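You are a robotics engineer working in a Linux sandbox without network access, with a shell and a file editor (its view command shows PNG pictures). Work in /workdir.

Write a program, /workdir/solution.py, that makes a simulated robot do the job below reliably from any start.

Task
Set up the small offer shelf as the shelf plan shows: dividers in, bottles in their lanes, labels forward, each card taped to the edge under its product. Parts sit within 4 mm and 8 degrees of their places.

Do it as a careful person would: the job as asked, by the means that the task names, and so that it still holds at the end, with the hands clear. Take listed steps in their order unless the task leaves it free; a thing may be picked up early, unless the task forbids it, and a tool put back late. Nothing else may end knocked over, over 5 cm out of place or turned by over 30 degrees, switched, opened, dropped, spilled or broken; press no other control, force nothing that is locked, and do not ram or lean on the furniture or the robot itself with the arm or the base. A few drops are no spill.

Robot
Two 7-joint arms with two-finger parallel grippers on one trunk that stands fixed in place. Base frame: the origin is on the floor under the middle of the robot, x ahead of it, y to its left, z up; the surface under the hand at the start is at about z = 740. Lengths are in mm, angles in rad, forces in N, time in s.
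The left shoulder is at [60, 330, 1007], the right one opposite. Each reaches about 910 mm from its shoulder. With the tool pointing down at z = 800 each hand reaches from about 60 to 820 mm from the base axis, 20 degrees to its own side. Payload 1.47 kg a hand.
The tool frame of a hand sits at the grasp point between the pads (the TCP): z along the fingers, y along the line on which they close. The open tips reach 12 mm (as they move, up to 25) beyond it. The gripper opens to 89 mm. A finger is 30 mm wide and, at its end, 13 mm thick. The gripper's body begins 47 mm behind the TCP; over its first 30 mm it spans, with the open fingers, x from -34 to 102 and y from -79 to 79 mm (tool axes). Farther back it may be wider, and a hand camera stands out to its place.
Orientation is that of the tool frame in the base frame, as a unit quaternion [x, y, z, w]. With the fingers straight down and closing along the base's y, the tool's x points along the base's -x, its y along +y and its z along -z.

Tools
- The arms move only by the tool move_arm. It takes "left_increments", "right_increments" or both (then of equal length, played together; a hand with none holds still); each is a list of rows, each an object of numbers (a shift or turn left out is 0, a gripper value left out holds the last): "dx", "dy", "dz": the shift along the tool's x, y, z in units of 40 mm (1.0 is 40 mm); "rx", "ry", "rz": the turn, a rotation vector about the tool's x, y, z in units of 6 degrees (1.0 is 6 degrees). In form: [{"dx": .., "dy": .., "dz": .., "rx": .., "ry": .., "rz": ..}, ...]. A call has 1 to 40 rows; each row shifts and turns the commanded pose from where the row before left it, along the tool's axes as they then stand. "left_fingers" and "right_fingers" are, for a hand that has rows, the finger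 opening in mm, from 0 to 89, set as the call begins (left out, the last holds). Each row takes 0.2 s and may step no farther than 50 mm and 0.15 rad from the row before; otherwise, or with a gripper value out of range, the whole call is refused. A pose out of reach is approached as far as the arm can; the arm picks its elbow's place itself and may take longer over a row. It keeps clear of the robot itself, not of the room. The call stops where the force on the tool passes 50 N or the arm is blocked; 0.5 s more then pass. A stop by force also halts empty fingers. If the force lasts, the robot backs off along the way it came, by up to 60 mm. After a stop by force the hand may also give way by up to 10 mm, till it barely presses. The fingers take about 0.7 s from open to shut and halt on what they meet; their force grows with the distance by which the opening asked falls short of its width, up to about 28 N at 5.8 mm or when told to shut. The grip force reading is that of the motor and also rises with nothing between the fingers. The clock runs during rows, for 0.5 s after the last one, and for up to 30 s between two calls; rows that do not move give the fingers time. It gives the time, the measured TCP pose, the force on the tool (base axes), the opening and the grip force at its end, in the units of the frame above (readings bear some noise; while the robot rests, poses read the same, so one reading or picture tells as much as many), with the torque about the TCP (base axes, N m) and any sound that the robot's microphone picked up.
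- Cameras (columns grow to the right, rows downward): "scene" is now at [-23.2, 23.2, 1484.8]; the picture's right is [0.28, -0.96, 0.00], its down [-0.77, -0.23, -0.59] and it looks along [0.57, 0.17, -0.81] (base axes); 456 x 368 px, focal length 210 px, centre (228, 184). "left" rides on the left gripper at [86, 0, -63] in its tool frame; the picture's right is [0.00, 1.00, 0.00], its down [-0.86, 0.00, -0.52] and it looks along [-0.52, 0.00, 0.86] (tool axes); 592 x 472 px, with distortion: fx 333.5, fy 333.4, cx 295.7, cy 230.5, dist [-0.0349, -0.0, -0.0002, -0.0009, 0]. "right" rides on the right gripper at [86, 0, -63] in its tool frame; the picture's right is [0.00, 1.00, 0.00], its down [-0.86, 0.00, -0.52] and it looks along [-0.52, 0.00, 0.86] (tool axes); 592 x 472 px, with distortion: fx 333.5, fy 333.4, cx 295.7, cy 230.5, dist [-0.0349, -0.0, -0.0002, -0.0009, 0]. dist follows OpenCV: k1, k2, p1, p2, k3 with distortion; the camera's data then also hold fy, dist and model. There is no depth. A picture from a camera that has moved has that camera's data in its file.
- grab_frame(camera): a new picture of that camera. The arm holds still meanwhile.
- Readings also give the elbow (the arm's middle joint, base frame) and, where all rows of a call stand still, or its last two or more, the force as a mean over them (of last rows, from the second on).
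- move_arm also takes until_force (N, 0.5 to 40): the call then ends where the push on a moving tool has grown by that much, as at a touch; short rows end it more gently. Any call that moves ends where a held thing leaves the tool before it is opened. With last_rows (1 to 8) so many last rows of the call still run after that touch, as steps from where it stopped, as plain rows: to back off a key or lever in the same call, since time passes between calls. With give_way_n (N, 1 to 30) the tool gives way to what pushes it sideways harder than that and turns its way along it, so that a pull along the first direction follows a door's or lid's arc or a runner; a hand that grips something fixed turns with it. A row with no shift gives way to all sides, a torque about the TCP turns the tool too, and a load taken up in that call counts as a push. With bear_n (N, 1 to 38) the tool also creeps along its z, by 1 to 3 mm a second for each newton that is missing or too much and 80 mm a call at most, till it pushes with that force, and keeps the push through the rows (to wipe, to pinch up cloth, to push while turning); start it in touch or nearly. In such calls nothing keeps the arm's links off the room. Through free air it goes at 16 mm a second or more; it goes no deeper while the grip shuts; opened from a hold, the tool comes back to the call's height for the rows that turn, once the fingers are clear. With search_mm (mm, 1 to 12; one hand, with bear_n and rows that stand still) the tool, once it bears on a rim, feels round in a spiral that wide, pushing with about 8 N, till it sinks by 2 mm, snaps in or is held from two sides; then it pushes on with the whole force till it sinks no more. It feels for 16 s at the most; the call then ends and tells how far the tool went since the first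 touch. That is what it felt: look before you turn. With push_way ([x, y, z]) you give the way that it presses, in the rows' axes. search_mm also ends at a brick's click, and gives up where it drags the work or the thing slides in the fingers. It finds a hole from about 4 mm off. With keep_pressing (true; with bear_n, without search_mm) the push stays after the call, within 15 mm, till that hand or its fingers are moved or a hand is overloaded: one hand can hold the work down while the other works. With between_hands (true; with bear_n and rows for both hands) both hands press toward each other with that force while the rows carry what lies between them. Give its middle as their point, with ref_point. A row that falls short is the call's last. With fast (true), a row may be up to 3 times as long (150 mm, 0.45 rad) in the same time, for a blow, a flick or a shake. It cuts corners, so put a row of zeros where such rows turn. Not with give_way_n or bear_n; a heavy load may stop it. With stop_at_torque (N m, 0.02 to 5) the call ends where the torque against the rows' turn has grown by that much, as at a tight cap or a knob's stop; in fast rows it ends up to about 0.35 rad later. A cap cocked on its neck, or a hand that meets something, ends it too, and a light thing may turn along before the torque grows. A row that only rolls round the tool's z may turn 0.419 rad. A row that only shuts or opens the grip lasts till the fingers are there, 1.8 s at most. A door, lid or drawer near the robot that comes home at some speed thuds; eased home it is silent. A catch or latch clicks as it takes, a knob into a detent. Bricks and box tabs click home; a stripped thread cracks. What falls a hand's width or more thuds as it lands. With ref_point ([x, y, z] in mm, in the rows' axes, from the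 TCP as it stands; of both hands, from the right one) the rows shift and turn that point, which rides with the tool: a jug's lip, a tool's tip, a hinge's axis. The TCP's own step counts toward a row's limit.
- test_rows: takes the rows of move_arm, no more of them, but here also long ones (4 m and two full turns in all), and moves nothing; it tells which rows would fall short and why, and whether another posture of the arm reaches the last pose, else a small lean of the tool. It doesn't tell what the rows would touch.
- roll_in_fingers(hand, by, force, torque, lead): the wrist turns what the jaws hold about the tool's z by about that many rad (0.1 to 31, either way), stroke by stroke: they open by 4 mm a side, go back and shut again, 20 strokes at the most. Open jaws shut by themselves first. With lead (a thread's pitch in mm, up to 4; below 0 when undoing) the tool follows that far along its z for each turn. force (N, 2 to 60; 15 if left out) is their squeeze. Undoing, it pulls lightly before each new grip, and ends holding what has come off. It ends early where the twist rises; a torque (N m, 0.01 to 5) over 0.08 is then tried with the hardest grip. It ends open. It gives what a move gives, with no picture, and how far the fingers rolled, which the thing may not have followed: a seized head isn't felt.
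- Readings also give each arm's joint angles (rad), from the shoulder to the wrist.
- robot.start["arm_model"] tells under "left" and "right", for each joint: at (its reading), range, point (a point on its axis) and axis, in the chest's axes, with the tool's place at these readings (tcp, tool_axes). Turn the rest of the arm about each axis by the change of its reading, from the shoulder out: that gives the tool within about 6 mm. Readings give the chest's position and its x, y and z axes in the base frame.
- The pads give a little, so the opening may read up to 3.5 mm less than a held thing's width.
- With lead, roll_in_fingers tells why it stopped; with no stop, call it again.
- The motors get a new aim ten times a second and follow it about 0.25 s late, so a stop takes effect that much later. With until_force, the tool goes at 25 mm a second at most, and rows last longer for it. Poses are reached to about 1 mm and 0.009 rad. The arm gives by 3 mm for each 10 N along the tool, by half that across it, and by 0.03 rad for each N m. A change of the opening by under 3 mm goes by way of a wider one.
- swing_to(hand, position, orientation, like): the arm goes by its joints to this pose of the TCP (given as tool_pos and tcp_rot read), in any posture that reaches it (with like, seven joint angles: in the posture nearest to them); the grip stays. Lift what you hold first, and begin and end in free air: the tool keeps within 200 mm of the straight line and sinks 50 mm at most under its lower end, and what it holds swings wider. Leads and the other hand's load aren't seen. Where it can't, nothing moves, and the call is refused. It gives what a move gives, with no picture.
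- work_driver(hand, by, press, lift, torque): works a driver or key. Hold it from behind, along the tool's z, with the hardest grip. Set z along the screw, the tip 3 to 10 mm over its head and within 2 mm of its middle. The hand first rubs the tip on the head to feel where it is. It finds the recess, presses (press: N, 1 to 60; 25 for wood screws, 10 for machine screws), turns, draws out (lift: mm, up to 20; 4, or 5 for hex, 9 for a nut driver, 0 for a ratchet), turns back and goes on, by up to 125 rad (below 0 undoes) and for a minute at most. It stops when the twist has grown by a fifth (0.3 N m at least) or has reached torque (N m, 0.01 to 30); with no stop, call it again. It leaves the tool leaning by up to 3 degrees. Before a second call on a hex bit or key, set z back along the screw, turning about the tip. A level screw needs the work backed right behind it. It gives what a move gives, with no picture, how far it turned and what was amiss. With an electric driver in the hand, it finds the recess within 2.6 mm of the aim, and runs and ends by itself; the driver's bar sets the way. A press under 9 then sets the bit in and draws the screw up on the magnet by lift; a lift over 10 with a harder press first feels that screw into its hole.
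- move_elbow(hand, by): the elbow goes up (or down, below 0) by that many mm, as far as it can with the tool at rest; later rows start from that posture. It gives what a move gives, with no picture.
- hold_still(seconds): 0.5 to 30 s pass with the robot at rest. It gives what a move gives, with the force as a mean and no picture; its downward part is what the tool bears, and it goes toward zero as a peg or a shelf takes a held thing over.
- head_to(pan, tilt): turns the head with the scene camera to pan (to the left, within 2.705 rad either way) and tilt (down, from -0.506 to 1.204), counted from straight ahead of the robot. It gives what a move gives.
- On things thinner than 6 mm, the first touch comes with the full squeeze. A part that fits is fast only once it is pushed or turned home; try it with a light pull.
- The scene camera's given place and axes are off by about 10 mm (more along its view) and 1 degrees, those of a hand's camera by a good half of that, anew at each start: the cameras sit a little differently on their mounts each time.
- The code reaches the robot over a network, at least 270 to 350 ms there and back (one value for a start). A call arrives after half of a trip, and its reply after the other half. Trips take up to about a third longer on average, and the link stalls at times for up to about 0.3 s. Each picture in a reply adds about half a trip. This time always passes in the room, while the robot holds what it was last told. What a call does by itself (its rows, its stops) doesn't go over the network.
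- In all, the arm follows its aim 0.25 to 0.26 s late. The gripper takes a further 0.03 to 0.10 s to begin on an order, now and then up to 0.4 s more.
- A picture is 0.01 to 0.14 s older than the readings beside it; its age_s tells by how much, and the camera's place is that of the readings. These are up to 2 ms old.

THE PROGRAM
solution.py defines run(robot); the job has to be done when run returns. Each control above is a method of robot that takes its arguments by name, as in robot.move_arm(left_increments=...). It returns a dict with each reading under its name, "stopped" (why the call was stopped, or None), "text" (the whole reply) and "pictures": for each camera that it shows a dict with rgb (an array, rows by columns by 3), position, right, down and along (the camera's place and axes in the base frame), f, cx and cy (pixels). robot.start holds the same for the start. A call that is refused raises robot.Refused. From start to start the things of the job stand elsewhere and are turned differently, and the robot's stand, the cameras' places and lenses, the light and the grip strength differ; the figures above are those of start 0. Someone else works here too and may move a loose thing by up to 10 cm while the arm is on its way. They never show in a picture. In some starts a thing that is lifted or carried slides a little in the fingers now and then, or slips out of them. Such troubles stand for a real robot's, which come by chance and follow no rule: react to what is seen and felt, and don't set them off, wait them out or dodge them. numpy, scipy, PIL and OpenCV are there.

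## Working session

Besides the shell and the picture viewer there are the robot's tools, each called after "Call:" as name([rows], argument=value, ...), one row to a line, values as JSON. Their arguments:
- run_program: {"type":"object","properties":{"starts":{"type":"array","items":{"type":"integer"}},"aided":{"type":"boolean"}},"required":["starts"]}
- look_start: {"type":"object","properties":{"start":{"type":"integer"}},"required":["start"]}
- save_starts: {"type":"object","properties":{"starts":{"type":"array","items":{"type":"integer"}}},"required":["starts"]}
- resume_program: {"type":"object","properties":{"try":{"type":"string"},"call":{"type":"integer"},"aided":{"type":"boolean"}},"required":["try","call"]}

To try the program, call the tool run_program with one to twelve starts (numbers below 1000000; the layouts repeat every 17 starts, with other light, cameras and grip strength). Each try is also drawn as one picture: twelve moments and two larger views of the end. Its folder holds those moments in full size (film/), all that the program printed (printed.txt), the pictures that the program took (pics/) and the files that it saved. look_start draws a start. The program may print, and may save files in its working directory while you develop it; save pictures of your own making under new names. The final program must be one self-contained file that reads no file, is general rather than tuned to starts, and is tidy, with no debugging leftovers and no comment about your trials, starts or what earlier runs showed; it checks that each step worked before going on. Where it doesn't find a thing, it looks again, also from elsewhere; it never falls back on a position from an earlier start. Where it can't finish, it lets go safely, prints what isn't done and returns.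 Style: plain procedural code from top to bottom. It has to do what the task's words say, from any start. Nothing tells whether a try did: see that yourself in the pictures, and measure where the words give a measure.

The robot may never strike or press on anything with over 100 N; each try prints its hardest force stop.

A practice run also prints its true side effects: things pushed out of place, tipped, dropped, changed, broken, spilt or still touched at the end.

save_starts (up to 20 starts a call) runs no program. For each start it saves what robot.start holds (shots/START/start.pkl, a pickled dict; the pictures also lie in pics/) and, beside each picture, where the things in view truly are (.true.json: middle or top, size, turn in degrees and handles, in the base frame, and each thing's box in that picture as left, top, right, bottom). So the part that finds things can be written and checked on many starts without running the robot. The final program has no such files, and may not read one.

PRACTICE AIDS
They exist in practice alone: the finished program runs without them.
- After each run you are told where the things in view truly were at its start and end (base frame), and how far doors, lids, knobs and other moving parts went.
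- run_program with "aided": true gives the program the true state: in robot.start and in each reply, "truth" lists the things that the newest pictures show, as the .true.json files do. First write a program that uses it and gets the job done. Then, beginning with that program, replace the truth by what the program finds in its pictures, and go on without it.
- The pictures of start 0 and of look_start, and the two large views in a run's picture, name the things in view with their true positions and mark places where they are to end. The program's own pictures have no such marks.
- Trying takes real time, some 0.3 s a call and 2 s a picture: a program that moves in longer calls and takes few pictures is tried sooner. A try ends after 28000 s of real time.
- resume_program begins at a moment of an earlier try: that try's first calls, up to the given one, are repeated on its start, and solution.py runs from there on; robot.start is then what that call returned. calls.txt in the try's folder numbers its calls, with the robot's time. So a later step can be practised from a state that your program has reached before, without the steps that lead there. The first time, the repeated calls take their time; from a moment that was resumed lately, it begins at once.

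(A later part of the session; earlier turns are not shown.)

View /workdir/pics/a.png

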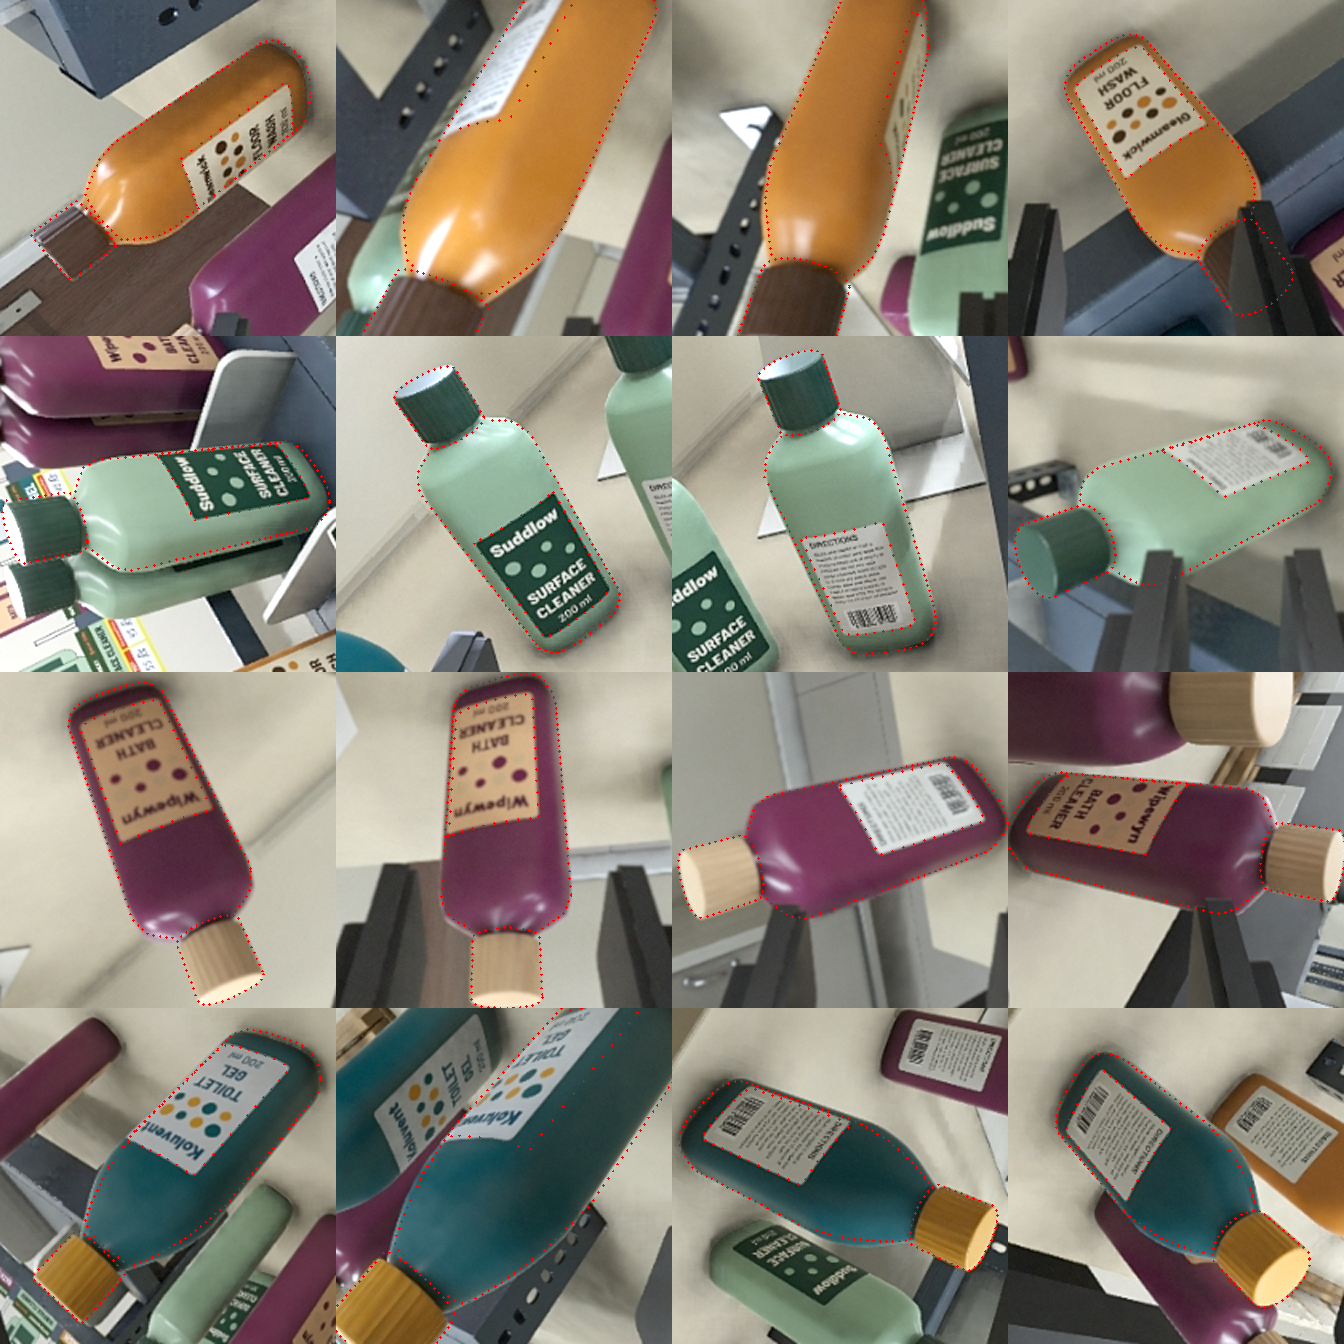

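```bash
cd /workdir && ls && wc -l src/*.py dev/*.py && cat build.sh && cat src/a_base.py src/b_arm.py
```

```text
__pycache__
build.sh
dev
pics
runs
shots
solution.py
src
start0
t_truth.py
   89 src/a_base.py
  100 src/b_arm.py
  259 src/c_motion.py
  117 src/d_camera.py
  108 src/e_shelf.py
  123 src/f_colour.py
  111 src/g_fit.py
  116 src/h_plan.py
  133 src/i_handle.py
  155 dev/aided_run.py
   59 dev/base0.py
   28 dev/cam0.py
   33 dev/fake.py
   32 dev/kin0.py
   64 dev/lib.py
   14 dev/mont.py
   53 dev/mot0.py
   49 dev/survey_run.py
   19 dev/t1.py
   66 dev/t2.py
   10 dev/t3.py
   37 dev/t_plan.py
   43 dev/tail_log.py
   35 dev/x1.py
   10 dev/x_base.py
   28 dev/x_glue.py
   26 dev/x_glue2.py
 1917 total
#!/bin/bash
# build.sh extra-files... : joins src/*.py and the given files into solution.py
cd /workdir && cat src/[a-z]_*.py "$@" > solution.py && python3 -m py_compile solution.py && wc -l solution.py
"""Sets up the offer shelf: dividers into the slots, bottles into the lanes, cards onto the edge.

Lengths are in mm. A pose is a 4 x 4 matrix in the base frame. The shelf's frame lies in the middle
of the deck's front edge, with x to the back, y to the left and z up. A thing's frame has the same
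axes once the thing is in its place; it lies in a bottle's foot and in a plate's top edge.
"""
import itertools
from types import SimpleNamespace

import cv2
import numpy as np
from scipy.ndimage import gaussian_filter1d
from scipy.optimize import least_squares
from scipy.spatial.transform import Rotation

HANDS = ("left", "right")
SIDE = {"left": 1, "right": -1}
OTHER = {"left": "right", "right": "left"}
PRODUCTS = ("floor wash", "surface cleaner", "bath cleaner", "toilet gel")

TABLE_Z = 740.0
DECK_HEIGHT = 104.4
DECK_DEPTH, DECK_HALF, EDGE_DROP = 148.9, 238.0, 35.0
PITCH, SLOT_X = 108.0, 78.0

world = SimpleNamespace()


# ---------------------------------------------------------------- geometry

def unit(vector):
    return np.asarray(vector, float) / np.linalg.norm(vector)


def wrap(angle):
    return (angle + np.pi) % (2 * np.pi) - np.pi


def shift(x, y, z):
    pose = np.eye(4)
    pose[:3, 3] = x, y, z
    return pose


def turn(x, y, z):
    pose = np.eye(4)
    pose[:3, :3] = cv2.Rodrigues(np.array([x, y, z], float))[0]
    return pose


def upright(x, y, z, yaw):
    return shift(x, y, z) @ turn(0, 0, yaw)


def inverse(pose):
    return np.linalg.inv(pose)


def apply(pose, points):
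    return np.asarray(points, float) @ pose[:3, :3].T + pose[:3, 3]


def rotation_vector(pose):
    return Rotation.from_matrix(pose[:3, :3]).as_rotvec()


def yaw_of(pose):
    return np.arctan2(pose[1, 0] - pose[0, 1], pose[0, 0] + pose[1, 1])


def tilt_of(pose):
    return np.arccos(np.clip(pose[2, 2], -1, 1))


def distance(first, second):
    return np.linalg.norm(first[:3, 3] - second[:3, 3])


def angle_between(first, second):
    return np.linalg.norm(rotation_vector(inverse(first) @ second))


def grid(*axes):
    return np.stack(np.meshgrid(*axes, indexing="ij"), -1).reshape(-1, len(axes)).astype(float)


DOWN = turn(np.pi, 0, 0)


# ---------------------------------------------------------------- the arms' reach

def load_arms(start):
    chest = np.eye(4)
    chest[:3, :3], chest[:3, 3] = np.transpose(start["chest axes"]), start["chest position"]
    world.arm = {}
    for hand in HANDS:
        model = start["arm_model"][hand]
        axes = np.array([unit(chest[:3, :3] @ axis) for axis in model["axis"]])
        tool = turn(*Rotation.from_matrix(chest[:3, :3] @ np.transpose(model["tool_axes"])).as_rotvec())
        tool[:3, 3] = apply(chest, model["tcp"])
        points = apply(chest, model["point"])
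        cross = np.array([np.cross(np.eye(3), axis) for axis in axes])
        world.arm[hand] = SimpleNamespace(
            zero=np.array(model["at"]), limits=np.transpose(model["range"]), points=points, axes=axes,
            cross=cross, cross2=cross @ cross, tool=tool, shoulder=points[0])


def forward(hand, joints):
    """The tool's pose, and a point on each joint's axis with that axis."""
    arm = world.arm[hand]
    angles = (joints - arm.zero)[:, None, None]
    turns = np.eye(3) + np.sin(angles) * arm.cross + (1 - np.cos(angles)) * arm.cross2
    links = np.tile(np.eye(4), (7, 1, 1))
    links[:, :3, :3], links[:, :3, 3] = turns, arm.points - (turns @ arm.points[..., None])[..., 0]
    for i in range(1, 7):
        links[i] = links[i - 1] @ links[i]
    points = (links[:, :3, :3] @ arm.points[..., None])[..., 0] + links[:, :3, 3]
    return links[6] @ arm.tool, points, (links[:, :3, :3] @ arm.axes[..., None])[..., 0]


def solve_joints(hand, pose, joints, spare=0.06):
    """The joints nearest to the given ones that reach the pose, or None."""
    low, high = world.arm[hand].limits
    for _ in range(25):
        tool, points, axes = forward(hand, joints)
        miss = np.concatenate([pose[:3, 3] - tool[:3, 3], 200 * cv2.Rodrigues(pose[:3, :3] @ tool[:3, :3].T)[0][:, 0]])
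        if miss @ miss < 0.25:
            return joints if np.all((joints > low + spare) & (joints < high - spare)) else None
        jacobian = np.vstack([np.cross(axes, tool[:3, 3] - points).T, 200 * axes.T])
        step = jacobian.T @ np.linalg.solve(jacobian @ jacobian.T + 25 * np.eye(6), miss)
        joints = joints + step * min(1, 0.35 / np.abs(step).max())
    return None


def bearing(hand, point):
    way = point - world.arm[hand].shoulder
    return np.arctan2(way[1], way[0])


def lean_and_roll(hand, pose):
    """The tool's lean from straight down, and its roll from the camera facing away from the shoulder."""
    axis = np.array([pose[1, 2], -pose[0, 2], 0])
    size = np.linalg.norm(axis)
    lean = axis / max(size, 1e-9) * np.arctan2(size, -pose[2, 2])
    side = turn(*-lean)[:3, :3] @ pose[:3, 0]
    return lean, wrap(np.arctan2(side[1], side[0]) - bearing(hand, pose[:3, 3] - 200 * pose[:3, 2]))


def stretch(hand, pose):
    """How far the wrist is from the shoulder; the straight arm spans 649 mm."""
    way = pose[:3, 3] - 247 * pose[:3, 2] - world.arm[hand].shoulder
    along = way @ pose[:3, 2]
    return np.hypot(along, np.sqrt(max(way @ way - along ** 2, 0)) - 76)


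def easy_joints(hand, pose):
    """The joints that reach the pose with the elbow up, well within their ranges, or None."""
    roll = lean_and_roll(hand, pose)[1]
    if not 190 < stretch(hand, pose) < 644 or abs(roll) > 2.75:
        return None
    guess = [-SIDE[hand] * bearing(hand, pose[:3, 3] - 200 * pose[:3, 2]), 0.2, 0, 1.6, 0, 1.3, SIDE[hand] * roll]
    joints = solve_joints(hand, pose, np.array(guess), spare=0.25)
    return joints if joints is not None and 0.3 < joints[5] < 2.7 and abs(joints[4]) < 1.7 else None


def between(hand, start, goal, step=40.0):
    """Poses along the straight line, rolling the way round that the last joint allows."""
    (lean0, roll0), (lean1, roll1) = lean_and_roll(hand, start), lean_and_roll(hand, goal)
    yaw0 = roll0 + bearing(hand, start[:3, 3] - 200 * start[:3, 2])
    yaw1 = roll1 + bearing(hand, goal[:3, 3] - 200 * goal[:3, 2])
    if abs(wrap(yaw1 - yaw0)) < 0.3:
        yaw1 = yaw0 + wrap(yaw1 - yaw0)
    count = int(max(distance(start, goal) / step, (np.linalg.norm(lean1 - lean0) + abs(yaw1 - yaw0)) / 0.13)) + 1
    return [shift(*(start[:3, 3] * (1 - t) + goal[:3, 3] * t)) @ turn(*(lean0 * (1 - t) + lean1 * t))
            @ turn(0, 0, yaw0 * (1 - t) + yaw1 * t) @ DOWN for t in np.arange(1, count + 1) / count]


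def follow(hand, poses, joints):
    """The joints that the arm goes through along the poses, or None where it cannot follow."""
    track = []
    for pose in poses:
        after = solve_joints(hand, pose, joints) if stretch(hand, pose) < 647 else None
        if after is None or np.abs(after - joints).max() > 0.45:
            return None
        joints = after
        track.append(joints)
    return track
```

```bash
cd /workdir && cat src/c_motion.py src/d_camera.py
```

```text
# ---------------------------------------------------------------- room to move in

def box(pose, low, high):
    low, high = np.array(low, float), np.array(high, float)
    return pose @ shift(*(low + high) / 2), (high - low) / 2


def boxes_of(thing, pose):
    if thing.kind == "bottle":
        return [box(pose, (-18.5, -27, 0), (18.5, 27, 122)), box(pose, (-13.5, -13.5, 122), (13.5, 13.5, 153))]
    if thing.kind == "divider":
        return [box(pose, (-2.5, -55.5, -55), (2.5, 55.5, 0))]
    return [box(pose, (-0.5, -45, -64), (0.5, 45, 0))]


def shelf_boxes():
    return [box(world.shelf, low, high) for low, high in (
        ((0, -DECK_HALF, -DECK_HEIGHT), (DECK_DEPTH, DECK_HALF, 0)), ((145, -DECK_HALF, 38), (150, DECK_HALF, 59)),
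        ((122, -242, 0), (151, -222, 63)), ((122, 222, 0), (151, 242, 63)))]


def as_room(boxes):
    return np.array([inverse(pose) for pose, _ in boxes]), np.array([half for _, half in boxes])


def fixtures():
    return as_room(shelf_boxes())


def obstacles(without=None):
    """Everything that an arm must not touch, as boxes."""
    base = np.eye(4)
    found = [box(base, (-500, -1200, 0), (1500, 1200, TABLE_Z)), box(base, (-90, -60, 0), (30, 60, 1600))] + world.unseen
    if world.shelf is not None:
        found += shelf_boxes() + [box(world.shelf, (500, -900, -99), (600, 900, 900)), box(world.plan, (-3, -213, -34), (60, 213, 270))]
    for thing in world.things:
        if thing.pose is not None and all(thing is not left_out for left_out in (without, *world.load.values())):
            found += boxes_of(thing, thing.pose)
    return as_room(found)


def hand_balls(opening):
    """The gripper with its camera as balls: x, y, z and radius in the tool's frame."""
    finger, knuckle = opening / 2 + 6.5, max(opening / 2 + 20, 36)
    return np.vstack([
        grid((-8, 8), (-finger, finger), (18, 5, -10, -25), (7,)), grid((0,), (-knuckle, knuckle), (-45, -65), (15,)),
        grid((0,), (-16, 16), (-82, -115, -150), (35,)), grid((0,), (0,), (-195, -240), (48,)),
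        [(90, 0, -80, 23), (55, 0, -110, 22)]])


def load_balls(thing, grasp):
    """Points all over a held thing, in the tool's frame."""
    points = [apply(pose, grid((-1, 1), (-1, 0, 1), (-1, -0.3, 0.3, 1)) * half)
              for pose, half in boxes_of(thing, inverse(grasp))]
    return np.pad(np.vstack(points), ((0, 0), (0, 1)))


def carried(balls, poses):
    poses = np.asarray(poses)
    centres = balls[:, :3] @ poses[:, :3, :3].transpose(0, 2, 1) + poses[:, None, :3, 3]
    return np.concatenate([centres, np.broadcast_to(balls[:, 3:], centres.shape[:2] + (1,))], -1)


def link_balls(hand, joints):
    points = forward(hand, joints)[1]
    centres = np.vstack([np.linspace(points[1], points[3], 5)[1:], np.linspace(points[3], points[4], 7)[1:]])
    return np.pad(centres, ((0, 0), (0, 1)), constant_values=58)


def other_arm(hand):
    other = OTHER[hand]
    stand = [np.append(world.arm[other].shoulder - (0, 0, down), 70) for down in (0, 100, 200)]
    return np.vstack([stand, link_balls(other, joints_of(other)), carried(balls_of(other), [pose_of(other)])[0]])


def balls_of(hand):
    balls = hand_balls(max(world.reading[hand + "_width"], world.opening[hand]))
    return balls if world.load[hand] is None else np.vstack([balls, load_balls(world.load[hand], world.grasp[hand])])


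def gaps(balls, room, arm=None):
    """How far each ball is from the nearest obstacle; the other arm counts as 20 mm thicker than it is."""
    x, y, z, radius = flat = balls.reshape(-1, 4).T.astype(np.float32)
    frames, halves = (part.astype(np.float32) for part in room)
    beyond = [np.abs(frames[:, i, :3] @ flat[:3] + frames[:, i, 3:]) - halves[:, i, None] for i in range(3)]
    gap = np.sqrt(sum(np.maximum(each, 0) ** 2 for each in beyond).min(0))
    if arm is not None:
        ax, ay, az, thick = arm.T.astype(np.float32)[..., None]
        gap = np.minimum(gap, (np.sqrt((x - ax) ** 2 + (y - ay) ** 2 + (z - az) ** 2) - thick - 20).min(0))
    return (gap - radius).reshape(balls.shape[:-1])


def in_sight(eye, points, room):
    """Which of the points no obstacle hides from the eye."""
    start = (room[0][:, :3, :3] @ eye + room[0][:, :3, 3])[:, None]
    way = (points - eye) @ room[0][:, :3, :3].transpose(0, 2, 1) + 1e-9
    near, far = (-room[1][:, None] - start) / way, (room[1][:, None] - start) / way
    enter, leave = np.minimum(near, far).max(2), np.maximum(near, far).min(2)
    return ~np.any((enter < leave) & (enter < 0.985) & (leave > 0), axis=0)


def within_reach(hand, pose, pivot, leans=range(0, 46, 5), limit=630):
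    """The pose, leaned about the pivot (a point of the tool) until the arm reaches it; or None."""
    point = apply(pose, pivot)
    way = bearing(hand, point)
    for lean in np.radians(leans):
        leaned = shift(*point) @ turn(lean * np.sin(way), -lean * np.cos(way), 0) @ shift(*-point) @ pose
        if stretch(hand, leaned) < limit:
            return leaned
    return None


def detours(hand, start, goal, pivot):
    """Lists of poses to go by, the shortest first."""
    rng = np.random.default_rng(0)
    ends = [apply(pose, pivot) for pose in (start, goal)]
    middle = between(hand, start, goal)
    middle = middle[(len(middle) - 1) // 2]
    ways = [(0, [])]
    for i in range(400):
        level = rng.uniform(max(ends[0][2], ends[1][2]), 1230)
        stray = rng.normal(size=(3, 2)) * np.array([[40], [130], [40]]) * (rng.random((3, 1)) < (i > 20) * 0.5)
        vias = [shift(*offset, level - apply(pose, pivot)[2]) @ pose for pose, offset in zip((start, middle, goal), stray)]
        vias = [via for via, kept in zip(vias, rng.random(3) < 0.8) if kept]
        points = np.array([ends[0]] + [apply(via, pivot) for via in vias] + [ends[1]])
        ways.append((np.linalg.norm(np.diff(points, axis=0), axis=1).sum() + 15 * len(vias), vias))
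    for _, vias in sorted(ways, key=lambda way: way[0]):
        vias = [within_reach(hand, via, pivot) for via in vias]
        if all(via is not None for via in vias):
            yield vias


def route(hand, start, goal, joints, balls, room, step):
    """Poses from start to goal that the arm can follow with 25 mm to spare, or nearly as much as the ends leave."""
    arm = other_arm(hand)
    ends = carried(balls, [start, goal])
    at_ends = gaps(ends, room, arm).min(1)
    at_ends = np.minimum(0.75 * at_ends, at_ends - 1)

    def free(poses):
        swept = carried(balls, poses)
        gone = np.linalg.norm(swept[:, None, :, :2] - ends[..., :2], axis=3)
        return np.all(gaps(swept, room, arm) >= np.minimum(25, (at_ends[:, None] + 0.1 * gone).min(1)))

    for vias in detours(hand, start, goal, np.array([0, 0, balls[:, 2].max()])):
        legs = list(itertools.pairwise([start, *vias, goal]))
        poses = [pose for leg in legs for pose in between(hand, *leg, step)]
        if min(np.hypot(*(pose[:2, 3] - world.arm[hand].shoulder[:2])) for pose in poses) < 150 or not free(poses[::3]):
            continue
        track = follow(hand, poses, joints) if free([pose for leg in legs for pose in between(hand, *leg, 10)]) else None
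        if track and gaps(np.array([link_balls(hand, q) for q in track]), room, arm).min() > 15:
            return poses
    return None


# ---------------------------------------------------------------- moving

def pose_of(hand):
    pose = shift(*world.reading[hand + "_tool_pos"])
    pose[:3, :3] = Rotation.from_quat(world.reading[hand + "_tcp_rot"]).as_matrix()
    return pose


def joints_of(hand):
    return np.array(world.reading[hand + "_joint angles"], float)


def play(hand, poses, fingers=None, rest=2, **options):
    """Moves the hand through the poses; gives why it was stopped, or None."""
    rows = []
    for pose in poses:
        step = inverse(world.aim[hand]) @ pose
        values = np.concatenate([step[:3, 3] / 40, rotation_vector(step) / np.radians(6)])
        rows.append(dict(zip(("dx", "dy", "dz", "rx", "ry", "rz"), map(float, values))))
        world.aim[hand] = pose
    rows += [{"dx": 0.0}] * rest
    if fingers is not None:
        options[hand + "_fingers"] = world.opening[hand] = float(fingers)
    for first in range(0, len(rows), 40):
        world.reading = world.robot.move_arm(**{hand + "_increments": rows[first:first + 40]}, **options)
        stopped = world.reading["stopped"] or ("out of reach" if "out of reach" in world.reading["text"] else None)
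        if stopped:
            world.aim[hand] = pose_of(hand)
            return stopped
    return None


def glide(hand, goal, step=20.0, **options):
    return play(hand, between(hand, world.aim[hand], goal, step), **options)


def nudge(hand, way, step=20.0, **options):
    return glide(hand, shift(*way) @ world.aim[hand], step, **options)


def set_fingers(hand, opening):
    play(hand, [], opening, rest=2 + int(abs(opening - world.reading[hand + "_width"]) / 22))


def settle(hand, goal, within=0.7):
    """Corrects the aim until the measured pose is the goal."""
    for gain in (1, 0.8, 0.7, 0.6, 0.5, 0.5):
        miss = goal[:3, 3] - pose_of(hand)[:3, 3]
        twist = rotation_vector(goal @ inverse(pose_of(hand)))
        if np.linalg.norm(miss) < within and np.linalg.norm(twist) < 0.008:
            return
        aim = turn(*gain * twist) @ world.aim[hand]
        aim[:3, 3] = world.aim[hand][:3, 3] + gain * miss
        must(glide(hand, aim, 10.0))


def must(stopped):
    if stopped:
        raise RuntimeError(f"a move was stopped: {stopped}")


def straighten_arm(hand):
    """Brings the elbow back up and the joints back toward the middle of their ranges, where they have drifted."""
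    pose, joints = pose_of(hand), joints_of(hand)
    easy = easy_joints(hand, pose)
    if easy is None or np.abs(easy - joints).max() < 0.55:
        return
    swept = carried(balls_of(hand), [forward(hand, q)[0] for q in np.linspace(joints, easy, 12)])
    if world.load[hand] is None and gaps(swept, obstacles(), other_arm(hand)).min() > 55:
        try:
            world.reading = world.robot.swing_to(
                hand=hand, position=pose[:3, 3].tolist(), like=easy.tolist(),
                orientation=Rotation.from_matrix(pose[:3, :3]).as_quat().tolist())
        except world.robot.Refused:
            pass
    if forward(hand, easy)[1][3, 2] - forward(hand, joints_of(hand))[1][3, 2] > 20:
        world.reading = world.robot.move_elbow(hand=hand, by=300)
    world.aim[hand] = pose_of(hand)


def way_to(hand, goal, fingers=None):
    balls = balls_of(hand) if fingers is None else np.vstack([balls_of(hand), hand_balls(fingers)])
    step = 45.0 if world.load[hand] is None else 30.0
    return route(hand, world.aim[hand], goal, joints_of(hand), balls, obstacles(), step)


def travel(hand, goal, fingers=None):
    """Takes the hand to the goal, clear of everything known."""
    poses = way_to(hand, goal, fingers)
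    if poses is None:
        raise RuntimeError(f"the {hand} hand finds no free way")
    must(play(hand, poses, fingers, rest=3))


def park_pose(hand):
    return shift(380, SIDE[hand] * 560, 1130) @ turn(0, 0, SIDE[hand] * 0.6) @ DOWN


def park(hand):
    if distance(world.aim[hand], park_pose(hand)) > 10:
        travel(hand, park_pose(hand))
        straighten_arm(hand)


# ---------------------------------------------------------------- cameras

LENS = shift(86, 0, -63) @ turn(0, -0.5439, 0) @ turn(0, 0, np.pi / 2)


def mounted(view, error):
    """The view with its camera's place corrected by the mount's error (mm, then 1/300 rad)."""
    pose = view.given @ shift(*error[:3]) @ turn(*error[3:] / 300)
    return SimpleNamespace(**{**vars(view), "pose": pose, "eye": pose[:3, 3]})


def project(view, points):
    local = (np.asarray(points, float) - view.eye) @ view.pose[:3, :3]
    x, y = (local[..., i] / np.maximum(local[..., 2], 1e-3) for i in (0, 1))
    k1, k2, p1, p2, k3 = view.distortion
    r2 = np.minimum(x * x + y * y, 3)
    radial = 1 + r2 * (k1 + r2 * (k2 + r2 * k3))
    return np.stack([x * radial + 2 * p1 * x * y + p2 * (r2 + 2 * x * x),
                     y * radial + 2 * p2 * x * y + p1 * (r2 + 2 * y * y)], -1) * view.focal + view.centre


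def sample(image, pixels, smooth=cv2.INTER_LINEAR):
    """The image's values at the pixels; 0 outside it."""
    flat = np.clip(pixels, -9, 9999).astype(np.float32).reshape(-1, 2)
    rows = np.pad(flat, ((0, -len(flat) % 256 or 256), (0, 0))).reshape(-1, 256, 2)
    values = cv2.remap(image, rows, None, smooth).reshape((-1,) + image.shape[2:])
    return values[:len(flat)].reshape(pixels.shape[:-1] + image.shape[2:])


def paint(mask, view, points, value):
    corners = np.clip(project(view, points), -3000, 3000).astype(np.int32)
    cv2.fillConvexPoly(mask, cv2.convexHull(corners), value)


def make_view(camera, picture, tool=None, opening=0.0):
    given = shift(*picture["position"])
    given[:3, :3] = Rotation.from_matrix(np.column_stack([picture[k] for k in ("right", "down", "along")])).as_matrix()
    rgb = picture["rgb"].astype(np.float32)
    view = mounted(SimpleNamespace(
        camera=camera, given=given, rgb=rgb, features={}, focal=np.array([picture["f"], picture.get("fy", picture["f"])]),
        centre=np.array([picture["cx"], picture["cy"]]), distortion=np.array(picture.get("dist", np.zeros(5)), float),
        clear=np.pad(np.ones((rgb.shape[0] - 8, rgb.shape[1] - 8), np.float32), 4)), world.mount[camera])
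    if tool is not None:
        tip = 26 - 12.5 * (opening / 89) ** 3
        for side, (inner, outer, short) in itertools.product((-1, 1), ((-1, 12, 0), (3, 22, 28), (6, 46 - opening / 8, 52))):
            finger = grid((-16, 16), side * (opening / 2 + np.array([inner, outer])), (-55, tip - short))
            paint(view.clear, view, apply(tool, finger), 0)
    return view


def photograph(camera):
    picture = world.robot.grab_frame(camera=camera)["pictures"][camera]
    fingers = (pose_of(camera), world.reading[camera + "_width"]) if camera in HANDS else ()
    view = make_view(camera, picture, *fingers)
    return view if world.shelf is None else balance(view)


def viewpoints(hand, eyes, target, roll=None):
    """Free poses of the hand from which its camera looks at the target, at most one for each eye."""
    room, arm, balls = obstacles(), other_arm(hand), balls_of(hand)
    wanted = 0.5 * lean_and_roll(hand, world.aim[hand])[1] if roll is None else roll
    for eye in eyes:
        along = unit(target - eye)
        right = unit(np.cross(along, (0.01, 1, 0.1)))
        camera = shift(*eye)
        camera[:3, :3] = np.column_stack([right, np.cross(along, right), along])
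        options = []
        for spin in np.radians(np.arange(0, 360, 15)):
            pose = camera @ turn(0, 0, spin) @ inverse(LENS)
            lean, rolled = lean_and_roll(hand, pose)
            if stretch(hand, pose) < 632 and np.hypot(*(pose[:2, 3] - world.arm[hand].shoulder[:2])) > 220:
                options.append((abs(rolled - wanted) + max(np.linalg.norm(lean) - 0.9, 0) * 3, pose))
        for _, pose in sorted(options, key=lambda option: option[0]):
            joints = easy_joints(hand, pose)
            if joints is not None and gaps(np.vstack([carried(balls, [pose])[0], link_balls(hand, joints)]), room, arm).min() > 30:
                yield pose
                break


def look_from(hand, eyes, target, roll=None):
    """A view of the target from the first of the eyes that the hand's camera gets to; None if there is none."""
    for pose in itertools.islice(viewpoints(hand, eyes, target, roll), 4):
        poses = way_to(hand, pose)
        if poses is not None:
            must(play(hand, poses, rest=3))
            view = photograph(hand)
            straighten_arm(hand)
            return view
    return None


def look(hand, eye, target, roll=None):
    """A view of the target from the eye, or from as near to it as the hand gets."""
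    home = world.arm[hand].shoulder + (300, 0, 200)
    view = look_from(hand, np.linspace(eye, home, 16), target, roll)
    if view is None:
        raise RuntimeError(f"the {hand} hand finds no place to look from")
    return view


def look_at_face(hand, thing, pose, spots, sides, away=260.0):
    """A view of spots on a thing's face (side -1 is its front), as square and as little hidden as can be had."""
    room, target, options = obstacles(thing), apply(pose, np.mean(spots, 0)), []
    for azimuth, height in np.radians(grid(range(0, 360, 20), (25, 35, 45, 55, 65))):
        way = np.array([np.cos(azimuth) * np.cos(height), np.sin(azimuth) * np.cos(height), np.sin(height)])
        facing = max(side * way @ pose[:3, 0] for side in sides)
        eye = target + away * way
        if facing > 0.25:
            shown = in_sight(eye, apply(pose, spots), room).mean()
            options.append((min(facing, 0.65) * shown ** 2 - np.linalg.norm(eye - world.aim[hand][:3, 3]) / 3000, eye))
    return look_from(hand, [eye for _, eye in sorted(options, key=lambda option: -option[0])], target)


def on_shelf(*point):
    return apply(world.shelf, point)
```

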